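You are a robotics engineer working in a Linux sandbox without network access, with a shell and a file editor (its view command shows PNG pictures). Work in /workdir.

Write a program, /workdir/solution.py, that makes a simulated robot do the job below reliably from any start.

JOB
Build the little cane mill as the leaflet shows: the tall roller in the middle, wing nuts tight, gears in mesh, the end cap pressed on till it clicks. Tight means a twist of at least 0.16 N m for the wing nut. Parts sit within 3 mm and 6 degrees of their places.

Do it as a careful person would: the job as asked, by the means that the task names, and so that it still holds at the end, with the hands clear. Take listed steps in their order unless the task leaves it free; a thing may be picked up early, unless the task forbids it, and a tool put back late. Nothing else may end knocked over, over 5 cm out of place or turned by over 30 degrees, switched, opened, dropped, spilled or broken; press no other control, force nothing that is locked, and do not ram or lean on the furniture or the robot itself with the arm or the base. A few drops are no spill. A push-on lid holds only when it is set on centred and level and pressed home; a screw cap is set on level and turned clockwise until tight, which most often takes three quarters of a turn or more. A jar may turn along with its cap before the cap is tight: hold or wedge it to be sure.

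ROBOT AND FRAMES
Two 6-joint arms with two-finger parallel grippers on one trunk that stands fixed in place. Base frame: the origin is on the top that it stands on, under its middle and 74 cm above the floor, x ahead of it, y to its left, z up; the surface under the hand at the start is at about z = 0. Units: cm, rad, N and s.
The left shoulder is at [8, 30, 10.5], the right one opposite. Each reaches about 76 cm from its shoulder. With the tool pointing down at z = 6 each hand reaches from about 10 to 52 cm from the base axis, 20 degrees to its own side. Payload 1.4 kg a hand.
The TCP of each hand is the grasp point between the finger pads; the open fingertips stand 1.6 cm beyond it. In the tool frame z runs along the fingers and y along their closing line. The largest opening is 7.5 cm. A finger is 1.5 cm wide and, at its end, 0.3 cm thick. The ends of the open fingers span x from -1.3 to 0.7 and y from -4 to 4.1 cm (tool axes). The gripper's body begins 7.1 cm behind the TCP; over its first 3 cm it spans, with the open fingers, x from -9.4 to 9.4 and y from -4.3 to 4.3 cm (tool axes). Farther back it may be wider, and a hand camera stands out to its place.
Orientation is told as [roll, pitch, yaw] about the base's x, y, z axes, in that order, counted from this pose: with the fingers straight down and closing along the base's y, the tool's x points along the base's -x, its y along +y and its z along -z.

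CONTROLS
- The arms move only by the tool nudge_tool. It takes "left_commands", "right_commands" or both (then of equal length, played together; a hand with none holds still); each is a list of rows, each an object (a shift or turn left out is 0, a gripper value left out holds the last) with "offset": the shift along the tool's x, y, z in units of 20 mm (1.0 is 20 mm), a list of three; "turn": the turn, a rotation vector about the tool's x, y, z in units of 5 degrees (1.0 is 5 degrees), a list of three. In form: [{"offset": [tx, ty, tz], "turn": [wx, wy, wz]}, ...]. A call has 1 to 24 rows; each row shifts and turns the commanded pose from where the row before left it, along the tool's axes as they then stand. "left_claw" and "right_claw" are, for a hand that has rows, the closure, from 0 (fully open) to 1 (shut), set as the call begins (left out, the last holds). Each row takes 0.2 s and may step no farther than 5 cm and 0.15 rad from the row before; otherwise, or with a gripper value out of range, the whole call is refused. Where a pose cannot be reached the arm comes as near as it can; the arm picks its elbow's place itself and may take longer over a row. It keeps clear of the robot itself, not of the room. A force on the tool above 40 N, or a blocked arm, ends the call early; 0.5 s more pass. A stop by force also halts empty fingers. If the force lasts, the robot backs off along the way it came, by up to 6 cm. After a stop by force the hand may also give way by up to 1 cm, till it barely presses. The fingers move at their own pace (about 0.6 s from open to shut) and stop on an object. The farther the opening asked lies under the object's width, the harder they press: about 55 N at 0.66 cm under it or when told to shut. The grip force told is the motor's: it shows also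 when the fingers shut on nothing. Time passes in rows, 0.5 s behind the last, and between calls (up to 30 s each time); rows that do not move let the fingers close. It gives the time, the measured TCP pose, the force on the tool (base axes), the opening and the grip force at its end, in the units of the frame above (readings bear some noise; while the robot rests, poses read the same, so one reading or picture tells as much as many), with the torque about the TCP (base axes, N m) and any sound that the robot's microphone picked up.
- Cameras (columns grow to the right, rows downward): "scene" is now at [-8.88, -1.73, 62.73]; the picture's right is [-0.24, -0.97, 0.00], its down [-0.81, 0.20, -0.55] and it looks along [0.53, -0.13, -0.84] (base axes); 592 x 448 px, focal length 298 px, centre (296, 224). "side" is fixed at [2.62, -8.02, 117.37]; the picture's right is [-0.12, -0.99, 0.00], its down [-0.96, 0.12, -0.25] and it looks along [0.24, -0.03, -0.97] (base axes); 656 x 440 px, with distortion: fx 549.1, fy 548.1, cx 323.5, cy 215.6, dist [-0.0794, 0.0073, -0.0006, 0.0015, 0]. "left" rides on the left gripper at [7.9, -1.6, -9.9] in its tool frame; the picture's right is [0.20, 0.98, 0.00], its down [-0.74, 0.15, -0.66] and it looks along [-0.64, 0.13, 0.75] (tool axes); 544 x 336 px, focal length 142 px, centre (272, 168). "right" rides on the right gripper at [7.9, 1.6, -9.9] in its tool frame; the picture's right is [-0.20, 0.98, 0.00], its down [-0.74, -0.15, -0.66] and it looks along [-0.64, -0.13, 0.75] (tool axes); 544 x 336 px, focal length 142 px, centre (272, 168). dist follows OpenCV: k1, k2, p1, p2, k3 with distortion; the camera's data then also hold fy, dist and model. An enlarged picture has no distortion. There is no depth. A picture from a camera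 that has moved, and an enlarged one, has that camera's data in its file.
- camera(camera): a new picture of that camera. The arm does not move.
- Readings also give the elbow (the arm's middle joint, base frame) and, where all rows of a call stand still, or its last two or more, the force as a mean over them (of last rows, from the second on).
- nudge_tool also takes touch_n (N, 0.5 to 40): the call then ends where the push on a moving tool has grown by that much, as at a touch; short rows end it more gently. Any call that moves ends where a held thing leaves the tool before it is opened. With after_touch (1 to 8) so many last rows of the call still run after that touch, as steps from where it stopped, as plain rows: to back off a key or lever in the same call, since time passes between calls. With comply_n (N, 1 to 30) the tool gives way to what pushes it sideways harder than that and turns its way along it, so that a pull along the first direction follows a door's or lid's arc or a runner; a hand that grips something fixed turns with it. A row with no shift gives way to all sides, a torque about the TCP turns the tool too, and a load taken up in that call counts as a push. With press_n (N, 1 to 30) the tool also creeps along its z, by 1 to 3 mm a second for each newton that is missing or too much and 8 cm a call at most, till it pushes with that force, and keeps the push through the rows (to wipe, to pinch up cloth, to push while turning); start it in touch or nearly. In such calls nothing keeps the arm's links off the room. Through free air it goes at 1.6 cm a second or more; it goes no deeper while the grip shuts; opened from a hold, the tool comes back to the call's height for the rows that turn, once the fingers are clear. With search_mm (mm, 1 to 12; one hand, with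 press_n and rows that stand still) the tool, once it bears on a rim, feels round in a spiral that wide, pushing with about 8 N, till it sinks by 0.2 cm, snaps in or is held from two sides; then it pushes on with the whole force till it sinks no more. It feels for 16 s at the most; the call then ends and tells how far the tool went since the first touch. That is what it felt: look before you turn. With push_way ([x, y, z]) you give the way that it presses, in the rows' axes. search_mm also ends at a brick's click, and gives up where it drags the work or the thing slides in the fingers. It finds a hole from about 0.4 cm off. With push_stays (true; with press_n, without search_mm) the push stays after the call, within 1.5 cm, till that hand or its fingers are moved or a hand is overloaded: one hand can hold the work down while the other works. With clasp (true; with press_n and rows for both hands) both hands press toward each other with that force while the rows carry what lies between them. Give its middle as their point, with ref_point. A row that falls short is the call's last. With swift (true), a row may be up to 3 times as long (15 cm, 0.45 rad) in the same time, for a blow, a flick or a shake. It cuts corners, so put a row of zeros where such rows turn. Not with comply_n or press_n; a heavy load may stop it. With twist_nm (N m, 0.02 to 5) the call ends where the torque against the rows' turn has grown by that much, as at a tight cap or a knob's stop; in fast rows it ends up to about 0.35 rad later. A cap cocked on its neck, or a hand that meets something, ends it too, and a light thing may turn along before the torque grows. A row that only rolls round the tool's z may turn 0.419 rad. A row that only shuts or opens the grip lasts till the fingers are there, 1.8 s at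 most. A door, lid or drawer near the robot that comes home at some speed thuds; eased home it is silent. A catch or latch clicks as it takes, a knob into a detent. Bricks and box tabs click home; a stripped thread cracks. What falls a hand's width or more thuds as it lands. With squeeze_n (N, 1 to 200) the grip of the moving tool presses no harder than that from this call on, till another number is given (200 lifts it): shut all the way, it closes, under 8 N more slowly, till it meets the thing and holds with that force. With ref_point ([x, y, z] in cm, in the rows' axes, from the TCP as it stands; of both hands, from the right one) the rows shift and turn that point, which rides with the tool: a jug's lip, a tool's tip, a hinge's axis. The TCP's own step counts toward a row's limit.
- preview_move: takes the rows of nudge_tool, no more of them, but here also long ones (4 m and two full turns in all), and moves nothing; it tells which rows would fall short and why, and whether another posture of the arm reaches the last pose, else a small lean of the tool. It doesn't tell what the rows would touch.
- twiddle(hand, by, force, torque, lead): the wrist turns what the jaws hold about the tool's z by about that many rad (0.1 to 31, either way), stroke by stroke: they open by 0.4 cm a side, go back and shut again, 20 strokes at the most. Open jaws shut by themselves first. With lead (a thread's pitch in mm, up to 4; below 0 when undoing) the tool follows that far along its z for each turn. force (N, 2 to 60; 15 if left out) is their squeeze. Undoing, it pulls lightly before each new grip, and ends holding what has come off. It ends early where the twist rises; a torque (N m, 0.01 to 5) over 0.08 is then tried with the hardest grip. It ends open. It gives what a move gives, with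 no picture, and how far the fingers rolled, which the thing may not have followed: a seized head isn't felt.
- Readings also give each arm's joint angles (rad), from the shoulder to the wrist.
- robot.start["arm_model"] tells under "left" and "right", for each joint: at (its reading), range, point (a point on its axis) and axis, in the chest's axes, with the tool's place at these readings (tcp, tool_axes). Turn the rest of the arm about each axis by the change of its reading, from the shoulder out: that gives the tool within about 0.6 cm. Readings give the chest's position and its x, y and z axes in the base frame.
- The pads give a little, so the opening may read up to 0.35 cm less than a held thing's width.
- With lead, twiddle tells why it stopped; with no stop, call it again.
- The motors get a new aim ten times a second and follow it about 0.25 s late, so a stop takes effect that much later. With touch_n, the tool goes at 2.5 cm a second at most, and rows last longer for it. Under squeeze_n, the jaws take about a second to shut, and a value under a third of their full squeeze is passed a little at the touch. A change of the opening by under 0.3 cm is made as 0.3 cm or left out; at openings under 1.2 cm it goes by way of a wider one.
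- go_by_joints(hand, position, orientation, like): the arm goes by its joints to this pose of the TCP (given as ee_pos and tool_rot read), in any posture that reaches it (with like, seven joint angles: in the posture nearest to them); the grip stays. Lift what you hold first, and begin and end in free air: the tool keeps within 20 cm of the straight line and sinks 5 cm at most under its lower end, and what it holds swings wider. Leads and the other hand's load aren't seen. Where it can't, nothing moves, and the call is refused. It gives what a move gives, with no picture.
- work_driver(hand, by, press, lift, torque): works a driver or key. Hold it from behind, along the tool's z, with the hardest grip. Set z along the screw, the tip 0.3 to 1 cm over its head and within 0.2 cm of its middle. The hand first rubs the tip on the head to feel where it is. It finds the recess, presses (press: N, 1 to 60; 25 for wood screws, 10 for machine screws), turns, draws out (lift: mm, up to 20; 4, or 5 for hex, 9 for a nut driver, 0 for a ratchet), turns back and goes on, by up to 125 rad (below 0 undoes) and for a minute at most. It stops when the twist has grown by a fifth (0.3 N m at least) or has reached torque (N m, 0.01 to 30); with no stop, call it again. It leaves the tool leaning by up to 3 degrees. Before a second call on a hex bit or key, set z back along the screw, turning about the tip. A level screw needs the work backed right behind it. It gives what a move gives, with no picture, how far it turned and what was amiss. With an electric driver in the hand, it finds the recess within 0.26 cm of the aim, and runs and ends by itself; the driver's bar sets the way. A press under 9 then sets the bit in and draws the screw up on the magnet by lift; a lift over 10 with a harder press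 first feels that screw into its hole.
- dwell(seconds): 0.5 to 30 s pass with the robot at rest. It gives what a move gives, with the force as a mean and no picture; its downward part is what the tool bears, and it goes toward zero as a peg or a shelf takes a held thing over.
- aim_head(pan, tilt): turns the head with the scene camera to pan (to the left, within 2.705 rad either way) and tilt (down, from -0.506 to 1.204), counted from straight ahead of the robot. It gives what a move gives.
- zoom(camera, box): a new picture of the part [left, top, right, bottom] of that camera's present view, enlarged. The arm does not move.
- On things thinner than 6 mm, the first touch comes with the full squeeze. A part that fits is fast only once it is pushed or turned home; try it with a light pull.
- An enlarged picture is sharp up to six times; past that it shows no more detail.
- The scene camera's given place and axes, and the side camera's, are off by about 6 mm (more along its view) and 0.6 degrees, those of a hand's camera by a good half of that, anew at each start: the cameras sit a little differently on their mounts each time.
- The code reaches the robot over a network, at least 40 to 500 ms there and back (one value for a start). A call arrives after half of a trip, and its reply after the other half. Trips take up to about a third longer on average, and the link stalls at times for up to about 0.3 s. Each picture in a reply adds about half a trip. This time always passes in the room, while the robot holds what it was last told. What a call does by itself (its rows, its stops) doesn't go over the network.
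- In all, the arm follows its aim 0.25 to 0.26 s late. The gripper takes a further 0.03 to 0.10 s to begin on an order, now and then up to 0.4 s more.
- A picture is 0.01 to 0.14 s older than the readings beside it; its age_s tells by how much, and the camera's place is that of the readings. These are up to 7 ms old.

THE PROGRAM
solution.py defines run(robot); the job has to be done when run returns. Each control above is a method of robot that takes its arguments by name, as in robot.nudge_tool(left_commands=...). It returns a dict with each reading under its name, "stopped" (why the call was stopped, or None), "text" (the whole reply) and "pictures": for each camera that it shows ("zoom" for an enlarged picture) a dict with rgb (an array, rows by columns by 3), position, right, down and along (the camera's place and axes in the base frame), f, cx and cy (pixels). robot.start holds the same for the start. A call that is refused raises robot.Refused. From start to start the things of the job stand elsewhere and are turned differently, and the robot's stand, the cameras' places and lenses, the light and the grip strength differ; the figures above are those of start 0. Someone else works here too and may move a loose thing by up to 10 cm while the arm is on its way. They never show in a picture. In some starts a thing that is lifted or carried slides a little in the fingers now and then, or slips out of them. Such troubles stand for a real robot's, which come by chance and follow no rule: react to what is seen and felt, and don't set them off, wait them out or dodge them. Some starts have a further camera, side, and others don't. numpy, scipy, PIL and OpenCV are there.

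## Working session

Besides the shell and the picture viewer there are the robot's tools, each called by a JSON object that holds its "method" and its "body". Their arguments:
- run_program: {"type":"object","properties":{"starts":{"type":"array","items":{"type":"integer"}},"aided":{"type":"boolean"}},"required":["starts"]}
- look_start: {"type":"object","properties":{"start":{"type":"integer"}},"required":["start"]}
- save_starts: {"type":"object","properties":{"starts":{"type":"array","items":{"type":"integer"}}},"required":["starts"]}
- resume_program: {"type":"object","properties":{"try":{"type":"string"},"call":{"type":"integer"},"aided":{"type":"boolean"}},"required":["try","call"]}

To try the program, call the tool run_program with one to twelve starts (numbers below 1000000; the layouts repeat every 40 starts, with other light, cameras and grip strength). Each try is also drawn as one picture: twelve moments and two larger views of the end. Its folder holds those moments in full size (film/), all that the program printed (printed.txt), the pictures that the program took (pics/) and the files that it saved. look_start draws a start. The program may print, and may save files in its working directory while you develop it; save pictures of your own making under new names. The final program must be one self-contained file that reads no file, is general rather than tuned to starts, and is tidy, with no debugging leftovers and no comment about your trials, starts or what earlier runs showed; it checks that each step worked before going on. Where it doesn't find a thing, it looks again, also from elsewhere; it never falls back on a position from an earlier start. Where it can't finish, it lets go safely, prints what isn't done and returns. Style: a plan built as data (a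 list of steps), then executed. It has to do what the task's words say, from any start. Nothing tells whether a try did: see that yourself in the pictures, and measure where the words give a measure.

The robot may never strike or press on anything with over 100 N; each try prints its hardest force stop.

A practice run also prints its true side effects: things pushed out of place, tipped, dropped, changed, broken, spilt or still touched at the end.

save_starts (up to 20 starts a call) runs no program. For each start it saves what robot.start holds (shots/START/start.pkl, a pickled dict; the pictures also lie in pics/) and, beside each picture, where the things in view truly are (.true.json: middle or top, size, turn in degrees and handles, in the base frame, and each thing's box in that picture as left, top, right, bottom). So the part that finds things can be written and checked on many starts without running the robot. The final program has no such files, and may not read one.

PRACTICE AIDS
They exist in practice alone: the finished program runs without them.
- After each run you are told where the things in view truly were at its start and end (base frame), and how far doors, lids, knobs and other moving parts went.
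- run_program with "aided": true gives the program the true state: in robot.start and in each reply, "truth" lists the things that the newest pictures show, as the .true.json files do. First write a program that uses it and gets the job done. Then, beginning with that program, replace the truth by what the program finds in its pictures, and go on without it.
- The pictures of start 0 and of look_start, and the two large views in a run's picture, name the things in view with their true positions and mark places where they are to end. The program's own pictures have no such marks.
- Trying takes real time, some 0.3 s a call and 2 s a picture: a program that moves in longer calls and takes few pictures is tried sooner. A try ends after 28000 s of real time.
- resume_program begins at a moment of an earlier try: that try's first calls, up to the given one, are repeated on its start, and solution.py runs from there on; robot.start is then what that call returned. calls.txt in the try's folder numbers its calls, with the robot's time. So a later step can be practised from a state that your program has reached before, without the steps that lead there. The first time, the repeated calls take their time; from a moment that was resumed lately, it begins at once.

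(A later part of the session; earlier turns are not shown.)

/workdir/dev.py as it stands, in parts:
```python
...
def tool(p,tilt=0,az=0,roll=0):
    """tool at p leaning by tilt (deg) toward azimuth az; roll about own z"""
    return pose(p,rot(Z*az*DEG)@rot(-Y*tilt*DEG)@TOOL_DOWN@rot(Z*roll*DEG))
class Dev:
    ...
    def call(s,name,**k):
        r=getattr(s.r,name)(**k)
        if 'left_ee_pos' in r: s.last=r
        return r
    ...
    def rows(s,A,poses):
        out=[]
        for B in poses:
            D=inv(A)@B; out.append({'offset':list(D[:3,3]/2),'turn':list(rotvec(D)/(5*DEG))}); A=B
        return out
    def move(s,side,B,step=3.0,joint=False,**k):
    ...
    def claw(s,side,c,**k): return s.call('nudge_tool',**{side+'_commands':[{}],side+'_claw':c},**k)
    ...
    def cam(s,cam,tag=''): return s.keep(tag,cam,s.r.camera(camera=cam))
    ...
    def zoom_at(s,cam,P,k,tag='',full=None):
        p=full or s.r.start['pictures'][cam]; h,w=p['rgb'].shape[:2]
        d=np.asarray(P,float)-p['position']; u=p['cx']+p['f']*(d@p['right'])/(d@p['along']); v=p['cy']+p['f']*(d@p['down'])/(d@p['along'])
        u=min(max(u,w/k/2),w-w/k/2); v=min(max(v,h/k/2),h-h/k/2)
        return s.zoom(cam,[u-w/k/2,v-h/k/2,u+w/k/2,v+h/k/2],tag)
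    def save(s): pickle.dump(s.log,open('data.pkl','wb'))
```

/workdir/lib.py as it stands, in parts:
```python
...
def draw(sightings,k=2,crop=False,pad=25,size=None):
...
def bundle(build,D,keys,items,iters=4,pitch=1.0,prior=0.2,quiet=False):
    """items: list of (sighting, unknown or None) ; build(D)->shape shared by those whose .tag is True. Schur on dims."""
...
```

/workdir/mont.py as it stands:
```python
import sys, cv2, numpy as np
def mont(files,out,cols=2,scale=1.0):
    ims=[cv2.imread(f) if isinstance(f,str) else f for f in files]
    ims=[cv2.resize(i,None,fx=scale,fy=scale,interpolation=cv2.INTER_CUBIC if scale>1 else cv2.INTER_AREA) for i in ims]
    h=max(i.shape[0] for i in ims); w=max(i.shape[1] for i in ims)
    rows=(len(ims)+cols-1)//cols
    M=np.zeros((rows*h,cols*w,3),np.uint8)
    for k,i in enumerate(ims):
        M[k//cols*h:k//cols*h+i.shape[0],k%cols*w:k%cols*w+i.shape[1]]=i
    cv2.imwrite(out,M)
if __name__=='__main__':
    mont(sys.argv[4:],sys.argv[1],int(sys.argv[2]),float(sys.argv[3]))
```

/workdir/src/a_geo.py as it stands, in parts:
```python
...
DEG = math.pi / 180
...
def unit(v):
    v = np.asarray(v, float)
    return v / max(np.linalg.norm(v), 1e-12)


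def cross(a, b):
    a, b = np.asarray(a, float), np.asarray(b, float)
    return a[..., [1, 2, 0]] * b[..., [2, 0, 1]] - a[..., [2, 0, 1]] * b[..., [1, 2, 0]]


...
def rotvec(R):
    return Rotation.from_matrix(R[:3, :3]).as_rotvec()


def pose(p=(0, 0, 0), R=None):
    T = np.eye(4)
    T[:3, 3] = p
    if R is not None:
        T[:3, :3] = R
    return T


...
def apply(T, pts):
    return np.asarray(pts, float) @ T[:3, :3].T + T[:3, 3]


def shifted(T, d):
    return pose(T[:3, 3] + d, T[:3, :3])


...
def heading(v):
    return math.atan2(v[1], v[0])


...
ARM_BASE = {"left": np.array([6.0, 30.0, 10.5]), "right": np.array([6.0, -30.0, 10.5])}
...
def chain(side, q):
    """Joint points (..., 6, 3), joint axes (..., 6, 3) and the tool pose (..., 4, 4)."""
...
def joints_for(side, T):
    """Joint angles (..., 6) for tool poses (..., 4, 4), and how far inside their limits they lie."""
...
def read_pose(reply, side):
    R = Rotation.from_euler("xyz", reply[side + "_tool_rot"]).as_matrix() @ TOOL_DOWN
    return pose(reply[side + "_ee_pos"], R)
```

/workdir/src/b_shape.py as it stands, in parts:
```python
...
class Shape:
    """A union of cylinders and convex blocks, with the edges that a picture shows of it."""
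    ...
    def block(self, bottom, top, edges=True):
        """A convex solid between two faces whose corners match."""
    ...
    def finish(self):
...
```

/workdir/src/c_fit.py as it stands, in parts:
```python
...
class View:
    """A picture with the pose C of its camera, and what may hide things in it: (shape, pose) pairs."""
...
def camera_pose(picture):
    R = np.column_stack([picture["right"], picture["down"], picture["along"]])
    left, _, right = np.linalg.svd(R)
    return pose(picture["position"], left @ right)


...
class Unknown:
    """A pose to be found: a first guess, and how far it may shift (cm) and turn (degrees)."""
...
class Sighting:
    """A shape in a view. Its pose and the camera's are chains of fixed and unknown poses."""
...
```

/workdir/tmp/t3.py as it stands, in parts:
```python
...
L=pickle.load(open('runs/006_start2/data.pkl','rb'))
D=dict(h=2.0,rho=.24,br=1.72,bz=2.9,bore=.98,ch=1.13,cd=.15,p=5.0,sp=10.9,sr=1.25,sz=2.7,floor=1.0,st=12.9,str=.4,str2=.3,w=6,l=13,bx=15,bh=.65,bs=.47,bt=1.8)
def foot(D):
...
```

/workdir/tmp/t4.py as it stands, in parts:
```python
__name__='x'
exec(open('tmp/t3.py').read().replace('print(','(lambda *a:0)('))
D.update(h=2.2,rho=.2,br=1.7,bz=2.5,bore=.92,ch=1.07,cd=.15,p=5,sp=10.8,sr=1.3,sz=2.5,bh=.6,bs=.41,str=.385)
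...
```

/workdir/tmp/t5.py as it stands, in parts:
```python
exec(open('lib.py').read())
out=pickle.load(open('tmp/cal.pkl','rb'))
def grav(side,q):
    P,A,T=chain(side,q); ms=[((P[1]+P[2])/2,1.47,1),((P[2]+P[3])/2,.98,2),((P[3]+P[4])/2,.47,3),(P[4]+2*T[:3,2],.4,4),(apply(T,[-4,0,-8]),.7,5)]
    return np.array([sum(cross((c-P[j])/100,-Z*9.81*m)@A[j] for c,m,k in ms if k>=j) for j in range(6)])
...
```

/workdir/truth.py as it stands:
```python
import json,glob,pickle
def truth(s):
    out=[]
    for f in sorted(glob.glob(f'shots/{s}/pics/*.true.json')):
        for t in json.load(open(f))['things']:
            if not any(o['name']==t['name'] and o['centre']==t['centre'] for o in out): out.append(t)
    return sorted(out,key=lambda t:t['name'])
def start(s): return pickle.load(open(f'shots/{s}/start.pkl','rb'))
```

```bash
cd /workdir; cat > tmp/t6.py <<'E'
exec(open('lib.py').read())
ims=[]
for side in('left','right'):
  for s in (2,3,9,10,26,28):
    p=start(s)['pictures'][side]; im=p['rgb'][110:260,150:400,::-1].copy(); ims.append(im)
    for x in range(0,250,50): im[::4,x]=(0,255,0)
    for y in range(0,150,30): im[y,::4]=(0,255,0)
mont(ims,'tmp/a.png',6,1.0)
E
python3 tmp/t6.py
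cat > solution.py <<'E'
exec(open('/workdir/dev.py').read())
def run(robot):
    d=Dev(robot)
    yb=[t for t in robot.start['truth'] if t['name']=='bridge plate'][0]['centre'][1]
    for side,sg in (('left',1),('right',-1)):
        A=d.T(side); d.move(side,tool(A[:3,3]+[-3,0,9],25,0))
        d.move(side,chain(side,[sg*1.5,-0.5,2.0,1.0,0,0])[2],joint=True)
    side,sg='right',-1
    d.move(side,tool([28,sg*25,25],35,-sg*20),joint=True)
    d.move(side,tool([30,yb,20],20,20),joint=True)
    d.move(side,tool([31,yb,8],20,20))
    def look(tag):
        f=d.cam(side,tag); d.zoom_at(side,[32.5,yb,3],2,tag+'z',f)
    look('s')
    for ax in range(3):
        for k in (1,1,1,-1,-1,-1,-1,1):
            o=[0,0,0]; o[ax]=k*.06
            d.call('nudge_tool',right_commands=[{'offset':o}]); look('s')
    for ax in range(3):
        for k in (1,1,-1,-1):
            o=[0,0,0]; o[ax]=k*.3
            d.call('nudge_tool',right_commands=[{'turn':o}]); look('s')
    d.move(side,tool([29,yb+2.5,6],20,20)); d.claw(side,1); look('p')
    r=d.call('nudge_tool',right_commands=[{'offset':[0,0,.25]}]*8,touch_n=3); d.p(r['text']); look('p')
    for i in range(5):
        r=d.call('nudge_tool',right_commands=d.rows(d.T(side),[shifted(d.T(side),[0,0,-.2])])+[{},{}]); d.p(r['right_ee_pos'],r['right_mean force'],r['stopped']); look('p')
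    r=d.call('nudge_tool',right_commands=[{},{},{}],press_n=10); d.p(r['text']); look('p')
    r=d.call('nudge_tool',right_commands=[{},{},{}]); d.p(r['right_ee_pos'],r['right_mean force']); look('p')
    d.move(side,tool([29,yb+2.5,8],20,20)); look('p')
    d.move(side,tool([30,yb,20],20,20))
    rng=np.random.default_rng(1); n=0
    while n<30:
        T=tool([rng.uniform(26,40),yb+rng.uniform(-10,10),rng.uniform(18,24)],rng.uniform(0,45),rng.uniform(-40,100),rng.uniform(-100,100))
        if joints_for(side,T)[1]<0.05 or apply(T,[10,0,-9])[2]<18: continue
        n+=1; d.move(side,T,joint=True); look('c')
    d.save()
E
```

```text
(no output)
```

View /workdir/tmp/a.png

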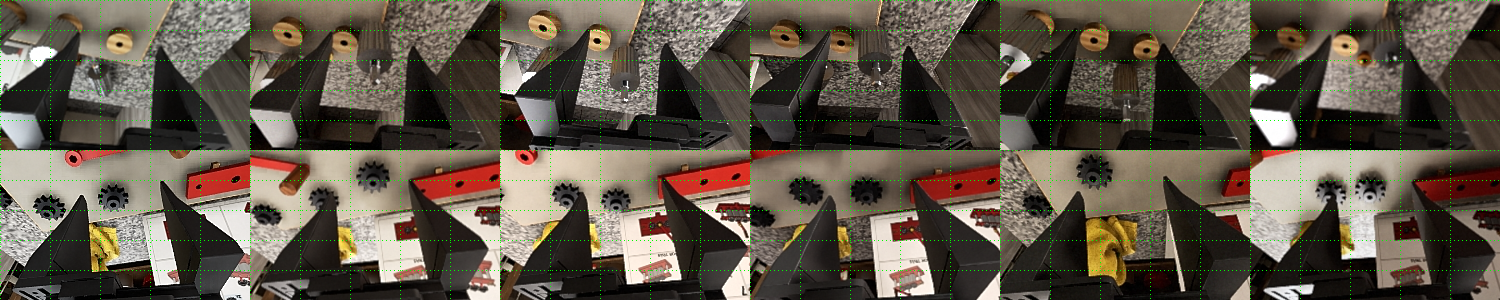

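{"method": "run_program", "body": {"starts": [9], "aided": true}}

```text
start 9: the program ran to its end; ended at 283 s after 248 calls; force stops 0; side effects: none; picture: runs/007_start9/film.png
truly, at the start (base frame, cm): bronze bush middle [34.8, 29.7, 2.4], turned -54.0 degrees; side roller middle [48.4, 31.6, 7.1], turned 162.0 degrees; iron gear middle [49.6, -32.6, 2.4], turned 169.0 degrees; bronze bush middle [22.3, 9.4, 2.4], turned 118.0 degrees; king roller middle [46.5, 8.0, 8.9], turned -90.0 degrees; iron gear middle [46.5, -41.0, 2.4], turned -90.0 degrees; bronze bush middle [24.5, 23.3, 2.4], turned -9.0 degrees; side roller middle [52.3, 18.6, 7.1], turned -52.0 degrees; iron gear middle [42.2, -55.0, 2.4], turned 140.0 degrees; spacer tube middle [27.0, 16.0, 5.0], turned -90.0 degrees; spacer tube middle [27.0, 8.0, 5.0], turned -90.0 degrees; bridge plate middle [47.5, -12.0, 2.5], turned -90.0 degrees; mill crank middle [33.3, -38.1, 4.7], turned 131.0 degrees; wing nut middle [18.1, -24.4, 1.1], turned 159.0 degrees; wing nut middle [21.7, -43.0, 2.3], turned 86.0 degrees; end cap middle [17.2, -44.4, 0.8], turned 114.0 degrees
truly, at the end (base frame, cm): bronze bush middle [34.8, 29.7, 2.4], turned -54.0 degrees; side roller middle [48.4, 31.6, 7.1], turned 162.0 degrees; iron gear middle [49.6, -32.6, 2.4], turned 169.0 degrees; bronze bush middle [22.3, 9.4, 2.4], turned 118.0 degrees; king roller middle [46.5, 8.0, 8.9], turned -90.0 degrees; iron gear middle [46.5, -41.0, 2.4], turned -90.0 degrees; bronze bush middle [24.5, 23.3, 2.4], turned -10.0 degrees; side roller middle [52.3, 18.6, 7.1], turned -52.0 degrees; iron gear middle [42.2, -55.0, 2.4], turned 140.0 degrees; spacer tube middle [27.0, 16.0, 5.0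], turned -90.0 degrees; spacer tube middle [27.0, 8.0, 5.0], turned -90.0 degrees; bridge plate middle [47.5, -12.0, 2.5], turned -90.0 degrees; mill crank middle [33.3, -38.1, 4.7], turned 131.0 degrees; wing nut middle [18.1, -24.4, 1.1], turned 159.0 degrees; wing nut middle [21.7, -43.0, 2.3], turned 86.0 degrees; end cap middle [17.2, -44.4, 0.8], turned 114.0 degrees
```

```bash
cd /workdir; cat > tmp/t7.py <<'E'
__name__='x'
exec(open('tmp/t3.py').read().replace('print(','(lambda *a:0)('))
D.update(h=2.2,rho=.2,br=1.7,bz=2.5,bore=.92,ch=1.07,cd=.15,p=5,sp=10.8,sr=1.3,sz=2.5,bh=.6,bs=.41,str=.385)
sh=foot(D); L=pickle.load(open('runs/007_start9/data.pkl','rb')); M=pose((32.5,-12,1.2)); out=[]; corr=np.eye(4)
fing=Shape(); 
for sg in(1,-1): fing.block([(-1,sg*3.5,1.8),(1,sg*3.5,1.8),(1,sg*4.3,1.8),(-1,sg*4.3,1.8)],[(-9,sg*3.5,-7),(0,sg*3.5,-7),(0,sg*7,-7),(-9,sg*7,-7)],False)
fing.finish(); first=None
for a,b in zip(L[::2],L[1::2]):
    C=camera_pose(b['pic']); T=read_pose(a['state'],'right'); best=None
    for g in (C,C@corr):
      u=Unknown(g,1,2.5,about=[32.5,-12,8])
      S=[Sighting(View(e['pic'],C,covers=[(fing,T)]),sh,[M],[u],most=900) for e in (b,a)]
      f=Fit(S,[u]).run((1,.7,.4,.2,.05,0,0))
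      if best is None or f.score>best[0]: best=f.score,u.T
    corr=inv(C)@best[1]
    out.append((T,C,best[1],best[0],a['tag']))
    if a['tag']!='c':
        mi=inv(pose([7.9,1.6,-9.9],np.array([[-.205,.979,0],[-.737,-.154,-.658],[-.644,-.134,.753]]).T))
        A,B=C@mi,best[1]@mi
        if first is None: first=A,B,T
        print(a['tag'],'%.2f'%best[0],'ee',T[:3,3]-first[2][:3,3],'read',A[:3,3]-first[0][:3,3],'true-read',B[:3,3]-first[1][:3,3]-A[:3,3]+first[0][:3,3],np.round((rotvec(B@inv(first[1]))-rotvec(A@inv(first[0])))/DEG,2))
pickle.dump({('007','right'):[o for o in out if o[4]=='c']},open('tmp/cal.pkl','wb'))
E
python3 tmp/t7.py; python3 tmp/t5.py; grep -v -E '^(left|chest|head)' runs/007_start9/log.txt | sed -n 8,44p | cut -c1-250
```

```text
s 0.60 ee [0. 0. 0.] read [0. 0. 0.] true-read [0. 0. 0.] [ 0.  0. -0.]
s 0.59 ee [-0.16 -0.08 -0.23] read [-0.159 -0.078 -0.263] true-read [ 0.018 -0.033  0.011] [-0.05  0.03 -0.05]
s 0.58 ee [-0.32 -0.07 -0.23] read [-0.314 -0.095 -0.191] true-read [ 0.082 -0.089 -0.011] [-0.05  0.04 -0.21]
s 0.58 ee [-0.41 -0.14 -0.19] read [-0.435 -0.139 -0.191] true-read [ 0.106 -0.116 -0.014] [-0.06  0.04 -0.25]
s 0.59 ee [-0.37 -0.17 -0.19] read [-0.393 -0.154 -0.193] true-read [ 0.072 -0.09  -0.008] [-0.06  0.01 -0.18]
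s 0.59 ee [-0.35 -0.21 -0.2 ] read [-0.349 -0.209 -0.201] true-read [ 0.042 -0.025  0.01 ] [-0.04  0.01 -0.1 ]
s 0.60 ee [-0.13 -0.08 -0.05] read [-0.13  -0.08  -0.067] true-read [ 0.015 -0.014  0.002] [-0.04 -0.01 -0.04]
s 0.60 ee [-0.13 -0.07 -0.05] read [-0.13  -0.069 -0.066] true-read [ 0.021 -0.023  0.003] [-0.04 -0.02 -0.05]
s 0.59 ee [-0.12 -0.07 -0.04] read [-0.129 -0.069 -0.055] true-read [ 0.027 -0.024 -0.006] [-0.01 -0.01 -0.05]
s 0.60 ee [-0.19  0.06 -0.02] read [-0.184  0.072 -0.034] true-read [ 0.084 -0.117 -0.   ] [-0.01  0.   -0.26]
s 0.59 ee [-0.19  0.06 -0.01] read [-0.174  0.072 -0.032] true-read [ 0.073 -0.11   0.005] [-0.01  0.02 -0.26]
s 0.60 ee [-0.25  0.21 -0.01] read [-0.248  0.209 -0.026] true-read [ 0.081 -0.104  0.014] [-0.02  0.02 -0.22]
s 0.59 ee [-0.21  0.13 -0.03] read [-0.216  0.108 -0.064] true-read [ 0.026 -0.017  0.017] [-0.05  0.01 -0.06]
s 0.59 ee [-0.2   0.02 -0.12] read [-0.22   0.007 -0.097] true-read [ 0.013  0.016 -0.018] [-0.    0.03  0.04]
s 0.59 ee [-0.12 -0.18 -0.09] read [-0.138 -0.173 -0.132] true-read [ 0.022 -0.014  0.003] [-0.06  0.    0.02]
s 0.59 ee [-0.14 -0.29 -0.1 ] read [-0.118 -0.277 -0.142] true-read [ 0.003 -0.01   0.009] [-0.05 -0.   -0.01]
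s 0.59 ee [-0.19 -0.19 -0.12] read [-0.185 -0.183 -0.122] true-read [ 0.077 -0.099 -0.003] [-0.05 -0.03 -0.18]
s 0.59 ee [-0.06 -0.19 -0.17] read [-0.112 -0.212 -0.158] true-read [ 0.055 -0.03   0.002] [-0.05 -0.01 -0.06]
s 0.60 ee [-0.09 -0.14 -0.31] read [-0.092 -0.156 -0.278] true-read [ 0.06  -0.072 -0.019] [-0.01 -0.04 -0.15]
s 0.59 ee [-0.1  -0.15 -0.32] read [-0.093 -0.156 -0.29 ] true-read [ 0.054 -0.072 -0.011] [-0.03 -0.03 -0.16]
s 0.59 ee [-0.1  -0.15 -0.33] read [-0.113 -0.105 -0.276] true-read [ 0.083 -0.109 -0.02 ] [-0.04 -0.02 -0.24]
s 0.60 ee [-0.1  -0.08 -0.21] read [-0.089 -0.086 -0.22 ] true-read [ 0.071 -0.105 -0.009] [-0.06  0.01 -0.25]
s 0.59 ee [-0.13 -0.14 -0.1 ] read [-0.152 -0.147 -0.14 ] true-read [ 0.095 -0.08   0.001] [-0.05 -0.02 -0.19]
s 0.59 ee [-0.09 -0.1  -0.01] read [-0.114 -0.1   -0.018] true-read [ 0.09  -0.102 -0.016] [-0.04 -0.01 -0.15]
s 0.59 ee [-0.08 -0.1  -0.06] read [-0.101 -0.099 -0.071] true-read [ 0.085 -0.097 -0.008] [-0.02 -0.03 -0.13]
s 0.59 ee [-0.14 -0.17 -0.13] read [-0.141 -0.185 -0.127] true-read [ 0.079 -0.08   0.002] [ 0.05  0.03 -0.32]
s 0.59 ee [-0.17 -0.11 -0.1 ] read [-0.168 -0.13  -0.117] true-read [ 0.075 -0.064 -0.018] [ 0.1   0.09 -0.42]
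s 0.59 ee [-0.25 -0.11 -0.13] read [-0.273 -0.108 -0.13 ] true-read [ 0.013  0.02  -0.04 ] [-0.02  0.04 -0.08]
s 0.59 ee [-0.23 -0.12 -0.12] read [-0.209 -0.129 -0.126] true-read [-0.004 -0.002 -0.026] [-0.06  0.01 -0.01]
s 0.59 ee [-0.14 -0.11 -0.08] read [-0.097 -0.129 -0.08 ] true-read [ 0.001  0.014 -0.03 ] [-0.06 -0.03 -0.01]
s 0.60 ee [-0.21 -0.2  -0.06] read [-0.185 -0.216 -0.067] true-read [ 0.043  0.033 -0.058] [-0.08 -0.06 -0.01]
s 0.59 ee [-0.19 -0.16 -0.08] read [-0.164 -0.131 -0.099] true-read [ 0.094 -0.094 -0.047] [-0.05  0.04 -0.22]
s 0.59 ee [-0.17 -0.17 -0.14] read [-0.165 -0.148 -0.161] true-read [ 0.104 -0.131 -0.013] [-0.04  0.04 -0.29]
s 0.59 ee [-0.17 -0.18 -0.08] read [-0.191 -0.183 -0.086] true-read [ 0.075 -0.073 -0.007] [-0.01  0.05 -0.12]
s 0.59 ee [-0.21 -0.08 -0.08] read [-0.196 -0.07  -0.105] true-read [ 0.056 -0.092  0.003] [ 0.06  0.09 -0.08]
s 0.59 ee [-0.2  -0.05 -0.06] read [-0.201 -0.062 -0.08 ] true-read [ 0.107 -0.111  0.   ] [ 0.05  0.08 -0.28]
s 0.59 ee [-0.19 -0.09 -0.07] read [-0.188 -0.08  -0.099] true-read [ 0.098 -0.13  -0.007] [-0.01  0.04 -0.27]
p 0.40 ee [-2.28  2.34 -1.99] read [-2.269  2.372 -1.994] true-read [-0.113  0.041 -0.059] [-0.05  0.23  0.07]
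p 0.35 ee [-1.38  2.54 -4.37] read [-1.39   2.565 -4.372] true-read [-0.043  0.002 -0.069] [-0.03  0.21 -0.02]
p 0.34 ee [-1.38  2.54 -4.4 ] read [-1.395  2.559 -4.412] true-read [-0.038  0.008 -0.032] [ 0.01  0.15 -0.01]
p 0.34 ee [-1.37  2.53 -4.49] read [-1.4    2.532 -4.453] true-read [-0.044  0.035  0.011] [0.06 0.1  0.02]
p 0.34 ee [-1.37  2.51 -4.51] read [-1.389  2.511 -4.483] true-read [-0.055  0.057  0.041] [0.06 0.11 0.04]
p 0.35 ee [-1.44  2.5  -4.53] read [-1.421  2.519 -4.553] true-read [-0.024  0.035  0.107] [0.15 0.02 0.01]
p 0.34 ee [-1.44  2.47 -4.73] read [-1.444  2.459 -4.722] true-read [-0.009  0.095  0.278] [ 0.39 -0.25  0.07]
p 0.34 ee [-1.45  2.57 -4.47] read [-1.46   2.582 -4.492] true-read [ 0.016 -0.033  0.045] [ 0.1   0.07 -0.13]
p 0.35 ee [-1.44  2.57 -4.47] read [-1.46   2.582 -4.49 ] true-read [ 0.017 -0.034  0.043] [ 0.12  0.05 -0.12]
p 0.46 ee [-2.22  2.08 -0.74] read [-2.196  2.114 -0.718] true-read [-0.043 -0.017 -0.087] [ 0.    0.24 -0.12]
007 right 30 [ 7.991  1.66  -9.845] raw tcp err [1.111 3.426]
   mount rms cm [0.569 0.423 0.234] deg [2.202 1.345 1.078]
   off rms cm [0.223 0.188 0.261] deg [0.44  0.483 0.273]
       [-0.366 -0.048 -0.888] [ 0.069 -0.285  0.11 ] [ 1.303 -2.07   3.062 -4.023  0.243 -0.042] []
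   off+grav rms cm [0.19  0.188 0.169] deg [0.417 0.516 0.328]
       [-0.397 -0.061 -0.932] [ 0.013 -0.305  0.15 ] [ 1.35  -3.055  4.422 -3.922  0.3   -0.017] [ 0.189 -0.207 -0.412 -0.178 -1.725]
106 move right [29.  -9.5  6. ] err [0.271 0.008] None []
111 time_s: 93.9
right_ee_pos: [29.77, -9.27, 3.73]
right_tool_rot: [0.002, -0.347, 0.353]
right_ft_force: [-0.6, -0.6, 0.4]
right_torque: [-0.03, -0.04, -0.01]
right_grip_width: 0.0
right_gripper_force: 44.2
right_joint angles: [0.735, 0.082, 0.0, 2.091, 0.642, 1.698, 0.363]
right_elbow: [9.09, -27.2, 36.81]
right joints allow a turn about the tool's z of: [1.745, -2.618]
stopped in row 7 (right hand): the force on the tool changed by as much as was asked; the commanded pose now lies on the row's line, as far along as the tool got
120 [29.77, -9.27, 3.7] [-2.04, -1.1, 5.49] None
129 [29.78, -9.28, 3.61] [-2.22, -1.21, 11.59] None
140 [29.78, -9.3, 3.59] [-1.67, -0.15, 15.78] None
150 [29.71, -9.31, 3.57] [-3.18, -2.1, 21.04] None
158 [29.71, -9.34, 3.37] [-4.44, -1.86, 23.76] None
167 time_s: 107.1
right_ee_pos: [29.7, -9.24, 3.63]
right_tool_rot: [0.005, -0.356, 0.354]
right_ft_force: [-0.8, -1.7, 14.1]
right_mean force: [-2.28, -2.11, 16.03]
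right_torque: [0.0, 0.0, -0.01]
right_grip_width: 0.0
right_gripper_force: 43.5
right_joint angles: [0.737, 0.073, 0.0, 2.107, 0.627, 1.698, 0.361]
right_elbow: [8.91, -27.28, 36.81]
right joints allow a turn about the tool's z of: [1.745, -2.618]
175 [29.71, -9.24, 3.63] [-2.17, -1.66, 13.06]
181 move right [29.  -9.5  8. ] err [0.684 0.011] None []
184 move right [ 30. -12.  20.] err [0.271 0.005] None []
186 move right [33.166 -2.991 18.865] err [0.168 0.005] None []
190 move right [ 33.225 -19.683  21.741] err [0.111 0.005] None []
193 move right [ 34.301 -16.798  23.039] err [0.17  0.013] None []
200 move right [ 29.837 -21.858  21.874] err [0.152 0.01 ] None []
209 move right [29.013 -9.213 22.83 ] err [0.075 0.01 ] None []
213 move right [27.483 -9.337 20.283] err [0.009 0.006] None []
```

```bash
cd /workdir; cat > tmp/t8.py <<'E'
exec(open('tmp/t5.py').read().split('for (run,side)')[0])
R=out[('007','right')]; side='right'; print(np.round([r[3] for r in R],2))
mount=np.mean([inv(r[0])@r[1] for r in R],0); u,_,vt=np.linalg.svd(mount[:3,:3]); mount[:3,:3]=u@vt
R=[r for r in R if r[3]>.45]
Q=np.array([joints_for(side,r[1]@inv(mount))[0] for r in R]); G=np.array([grav(side,q) for q in Q])
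Y_=[];F={}
def add(n,v): F.setdefault(n,[]).append(v)
for k,(q,g,r) in enumerate(zip(Q,G,R)):
    P,A,T=chain(side,q); B=r[2]@inv(mount); Y_.append(np.r_[B[:3,3]-T[:3,3],20*rotvec(B@inv(T))])
    tw=lambda a,p:np.r_[cross(a,T[:3,3]-p),20*a]
    for j in range(6):
        J=tw(A[j],P[j]); add('off%d'%j,J); add('gain%d'%j,J*(q[j]-Q[:,j].mean())); add('grav%d'%j,J*g[j]); add('sgn%d'%j,J*np.sign(g[j])); add('dir%d'%j,J*np.sign(q[j]-Q[k-1,j]))
        for h in(1,2,3): add('sin%d_%d'%(h,j),J*np.sin(h*q[j])); add('cos%d_%d'%(h,j),J*np.cos(h*q[j]))
        for i in range(6):
            if i!=j: add('x%d_%d'%(j,i),J*(q[i]-Q[:,i].mean()))
    for j in range(4):
        l=unit(P[j+1]-P[j]); add('len%d'%j,np.r_[l,0,0,0]); add('twist%d'%j,tw(l,P[j])); add('skew%d'%j,tw(cross(l,A[1]),P[j+1])); add('lat%d'%j,np.r_[A[1],0,0,0])
    for i in range(3):
        add('mt%d'%i,np.r_[T[:3,i],0,0,0]); add('mr%d'%i,tw(T[:3,i],T[:3,3])); add('bt%d'%i,np.r_[np.eye(3)[i],0,0,0]); add('br%d'%i,tw(np.eye(3)[i],P[0]))
Y_=np.ravel(Y_); F={k:np.ravel(v) for k,v in F.items()}
sel=[k for k in F if k[:3]=='off' or k[:2] in('mt','mr')]
def fit(sel):
    A=np.array([F[k] for k in sel]).T; x=np.linalg.solve(A.T@A+1e-2*np.eye(len(sel)),A.T@Y_); return x,(Y_-A@x)
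for it in range(9):
    c=sorted((fit(sel+[k])[1].std(),k) for k in F if k not in sel)
    print([(k,round(float(s),3)) for s,k in c[:5]]); sel.append(c[0][1])
x,e=fit(sel); print(dict(zip(sel,np.round(x,4).tolist()))); print(e.reshape(-1,6).std(0))
E
python3 tmp/t8.py
```

```text
[0.67 0.64 0.65 0.62 0.62 0.68 0.65 0.57 0.66 0.68 0.69 0.69 0.59 0.67 0.67 0.76 0.58 0.63 0.61 0.64 0.62 0.6  0.62 0.63 0.63 0.62 0.64 0.61 0.68 0.75]
[('bt0', 0.082), ('br1', 0.133), ('x1_0', 0.153), ('br0', 0.156), ('len0', 0.157)]
[('br1', 0.05), ('x2_0', 0.062), ('x1_0', 0.066), ('br0', 0.071), ('x2_4', 0.072)]
[('x2_0', 0.046), ('dir0', 0.048), ('grav1', 0.048), ('sin2_1', 0.048), ('sin3_1', 0.048)]
[('dir0', 0.043), ('twist3', 0.044), ('grav1', 0.045), ('skew2', 0.045), ('twist2', 0.045)]
[('sin1_0', 0.041), ('gain0', 0.041), ('cos3_0', 0.041), ('twist3', 0.042), ('cos2_0', 0.042)]
[('grav1', 0.039), ('sin2_1', 0.039), ('sin1_1', 0.039), ('gain1', 0.039), ('sin3_1', 0.039)]
[('dir4', 0.037), ('sin2_4', 0.038), ('sin1_4', 0.038), ('sin3_4', 0.038), ('gain4', 0.038)]
[('twist3', 0.036), ('x0_1', 0.036), ('skew2', 0.036), ('x1_5', 0.036), ('grav3', 0.036)]
[('x1_5', 0.035), ('len1', 0.035), ('x0_1', 0.035), ('x1_0', 0.035), ('gain2', 0.035)]
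{'off0': -0.0058, 'off1': 0.0037, 'off2': 0.0087, 'off3': -0.054, 'off4': -0.0086, 'off5': -0.0275, 'mt0': -0.2957, 'mr0': -0.0045, 'mt1': -0.01, 'mr1': -0.005, 'mt2': -0.2112, 'mr2': 0.0166, 'bt0': -1.1467, 'br1': -0.0202, 'x2_0': 0.0058, 'dir0': -0.0022, 'sin1_0': 0.0076, 'grav1': 0.0006, 'dir4': -0.0015, 'twist3': -0.0034, 'x1_5': 0.0006}
[0.035 0.041 0.026 0.029 0.044 0.027]
```

```bash
cd /workdir; df -h . | tail -1
cat > solution.py <<'E'
exec(open('/workdir/dev.py').read())
def run(robot):
    d=Dev(robot); tr=robot.start['truth']
    yb=[t for t in tr if t['name']=='bridge plate'][0]['centre'][1]
    for side,sg in (('left',1),('right',-1)):
        A=d.T(side); d.move(side,tool(A[:3,3]+[0,0,9],25,0))
        d.move(side,chain(side,[sg*1.5,-0.5,2.0,1.0,0,0])[2],joint=True)
    for cam in ('scene','side'):
        for P in ([33,yb,3],[37,yb+25,3],[37,yb-25,3]): d.zoom_at(cam,P,2.5,'wide')
    side,sg='right',-1
    d.move(side,tool([28,sg*25,25],35,-sg*20),joint=True)
    eye=robot.start['pictures']['scene']['position']
    for k,(tilt,az,roll,claw) in enumerate([(50,0,0,0),(50,0,90,0),(50,0,-90,1),(20,90,-10,1),(45,100,10,0),(45,100,100,0),(30,-60,-100,0)]):
        T=tool([38,yb-6,25 if tilt>40 else 20],tilt,az,roll); d.p(joints_for(side,T))
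        if joints_for(side,T)[1]<0: continue
        d.move(side,T,joint=True); d.claw(side,claw)
        f=d.cam(side,'cal'); d.zoom_at(side,[33,yb,3],2,'calz',f)
        for cam in ('scene','side'): d.zoom_at(cam,apply(T,[-1,0,-6]),4,'grip')
    d.claw(side,0)
    for side,sg in (('right',-1),('left',1)):
        d.move(side,tool([28,sg*25,25],35,-sg*20),joint=True)
        seen=set()
        for t in tr:
            c=np.array(t['centre']); key=(t['name'],t['tilt']>45)
            if (c[1]<yb)!=(side=='right') or key in seen or t['name'] in('bridge plate','mill foot'): continue
            seen.add(key); az=heading(c-ARM_BASE[side])/DEG
            for roll,tilt in ((-50,20),(40,35)):
                for back in (0,3,6,9,12):
                    T=tool(c*[1,1,0]+[0,0,20 if side=='left' else 12]-back*unit((c-ARM_BASE[side])*[1,1,0]),tilt,az,roll)
                    if joints_for(side,T)[1]>0.02 and T[0,3]<52: break
                else: continue
                d.move(side,T,joint=True); f=d.cam(side,'near'); d.zoom_at(side,c,5 if 'roller' not in t['name'] and 'crank' not in t['name'] else 3,'part:'+t['name'],f)
            for cam in ('scene','side'): pass
        d.move(side,tool([28,sg*25,25],35,-sg*20),joint=True)
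        d.move(side,chain(side,[sg*1.5,-0.5,2.0,1.0,0,0])[2],joint=True)
    for t in tr:
        for cam in ('scene','side'): d.zoom_at(cam,t['centre'],6,'far:'+t['name'])
    d.save()
E
```

```text
/dev/vda        252G  1.9G   80G   3% /
```

{"method": "run_program", "body": {"starts": [38], "aided": true}}

```text
start 38: the program ran to its end; ended at 189 s after 134 calls; force stops 0; side effects: none; picture: runs/008_start38/film.png
truly, at the start (base frame, cm): bronze bush middle [32.2, 23.3, 1.4], turned 13.0 degrees; side roller middle [62.4, 20.2, 2.3], turned 92.0 degrees; iron gear middle [45.5, -40.8, 2.4], turned 152.0 degrees; bronze bush middle [22.3, -4.9, 2.4], turned 97.0 degrees; king roller middle [58.5, 1.3, 2.5], turned -103.0 degrees; iron gear middle [45.2, -51.1, 2.4], turned -78.0 degrees; bronze bush middle [12.7, 14.8, 1.2], turned 23.0 degrees; side roller middle [53.7, 5.1, 5.9], turned -92.0 degrees; iron gear middle [40.5, -68.9, 1.8], turned 28.0 degrees; spacer tube middle [27.0, 6.0, 5.0], turned -90.0 degrees; spacer tube middle [27.0, -2.0, 5.0], turned -90.0 degrees; bridge plate middle [47.5, -22.0, 2.5], turned -90.0 degrees; mill crank middle [36.5, -50.7, 4.7], turned -90.0 degrees; wing nut middle [23.2, -43.7, 2.3], turned 153.0 degrees; wing nut middle [25.0, -54.9, 2.3], turned -29.0 degrees; end cap middle [25.0, -67.7, 1.0], turned -19.0 degrees
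truly, at the end (base frame, cm): bronze bush middle [32.2, 23.3, 1.4], turned 13.0 degrees; side roller middle [62.4, 20.2, 2.3], turned 92.0 degrees; iron gear middle [45.5, -40.8, 2.4], turned 152.0 degrees; bronze bush middle [22.3, -4.9, 2.4], turned 97.0 degrees; king roller middle [58.5, 1.3, 2.5], turned -103.0 degrees; iron gear middle [45.2, -51.1, 2.4], turned -78.0 degrees; bronze bush middle [12.7, 14.8, 1.2], turned 23.0 degrees; side roller middle [53.7, 5.1, 5.9], turned -92.0 degrees; iron gear middle [40.5, -68.9, 1.8], turned 28.0 degrees; spacer tube middle [27.0, 6.0, 5.0], turned -90.0 degrees; spacer tube middle [27.0, -2.0, 5.0], turned -90.0 degrees; bridge plate middle [47.5, -22.0, 2.5], turned -90.0 degrees; mill crank middle [36.5, -50.7, 4.7], turned -90.0 degrees; wing nut middle [23.2, -43.7, 2.3], turned 153.0 degrees; wing nut middle [25.0, -54.9, 2.3], turned -29.0 degrees; end cap middle [25.0, -67.7, 1.0], turned -19.0 degrees
```

```bash
cd /workdir; cat > tmp/t2.py <<'E'
exec(open('lib.py').read())
L=pickle.load(open('runs/008_start38/data.pkl','rb'))
G=[e for e in L if e['tag'].startswith('part')]; print([e['tag'] for e in G])
mont([e['pic']['rgb'][...,::-1].copy() for e in G],'tmp/a.png',4,.8)
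E
python3 tmp/t2.py
```

```text
['part:iron gear', 'part:iron gear', 'part:mill crank', 'part:mill crank', 'part:wing nut', 'part:wing nut', 'part:end cap', 'part:end cap', 'part:bronze bush', 'part:bronze bush', 'part:side roller', 'part:side roller', 'part:bronze bush', 'part:bronze bush', 'part:king roller', 'part:side roller', 'part:side roller', 'part:spacer tube', 'part:spacer tube']
```

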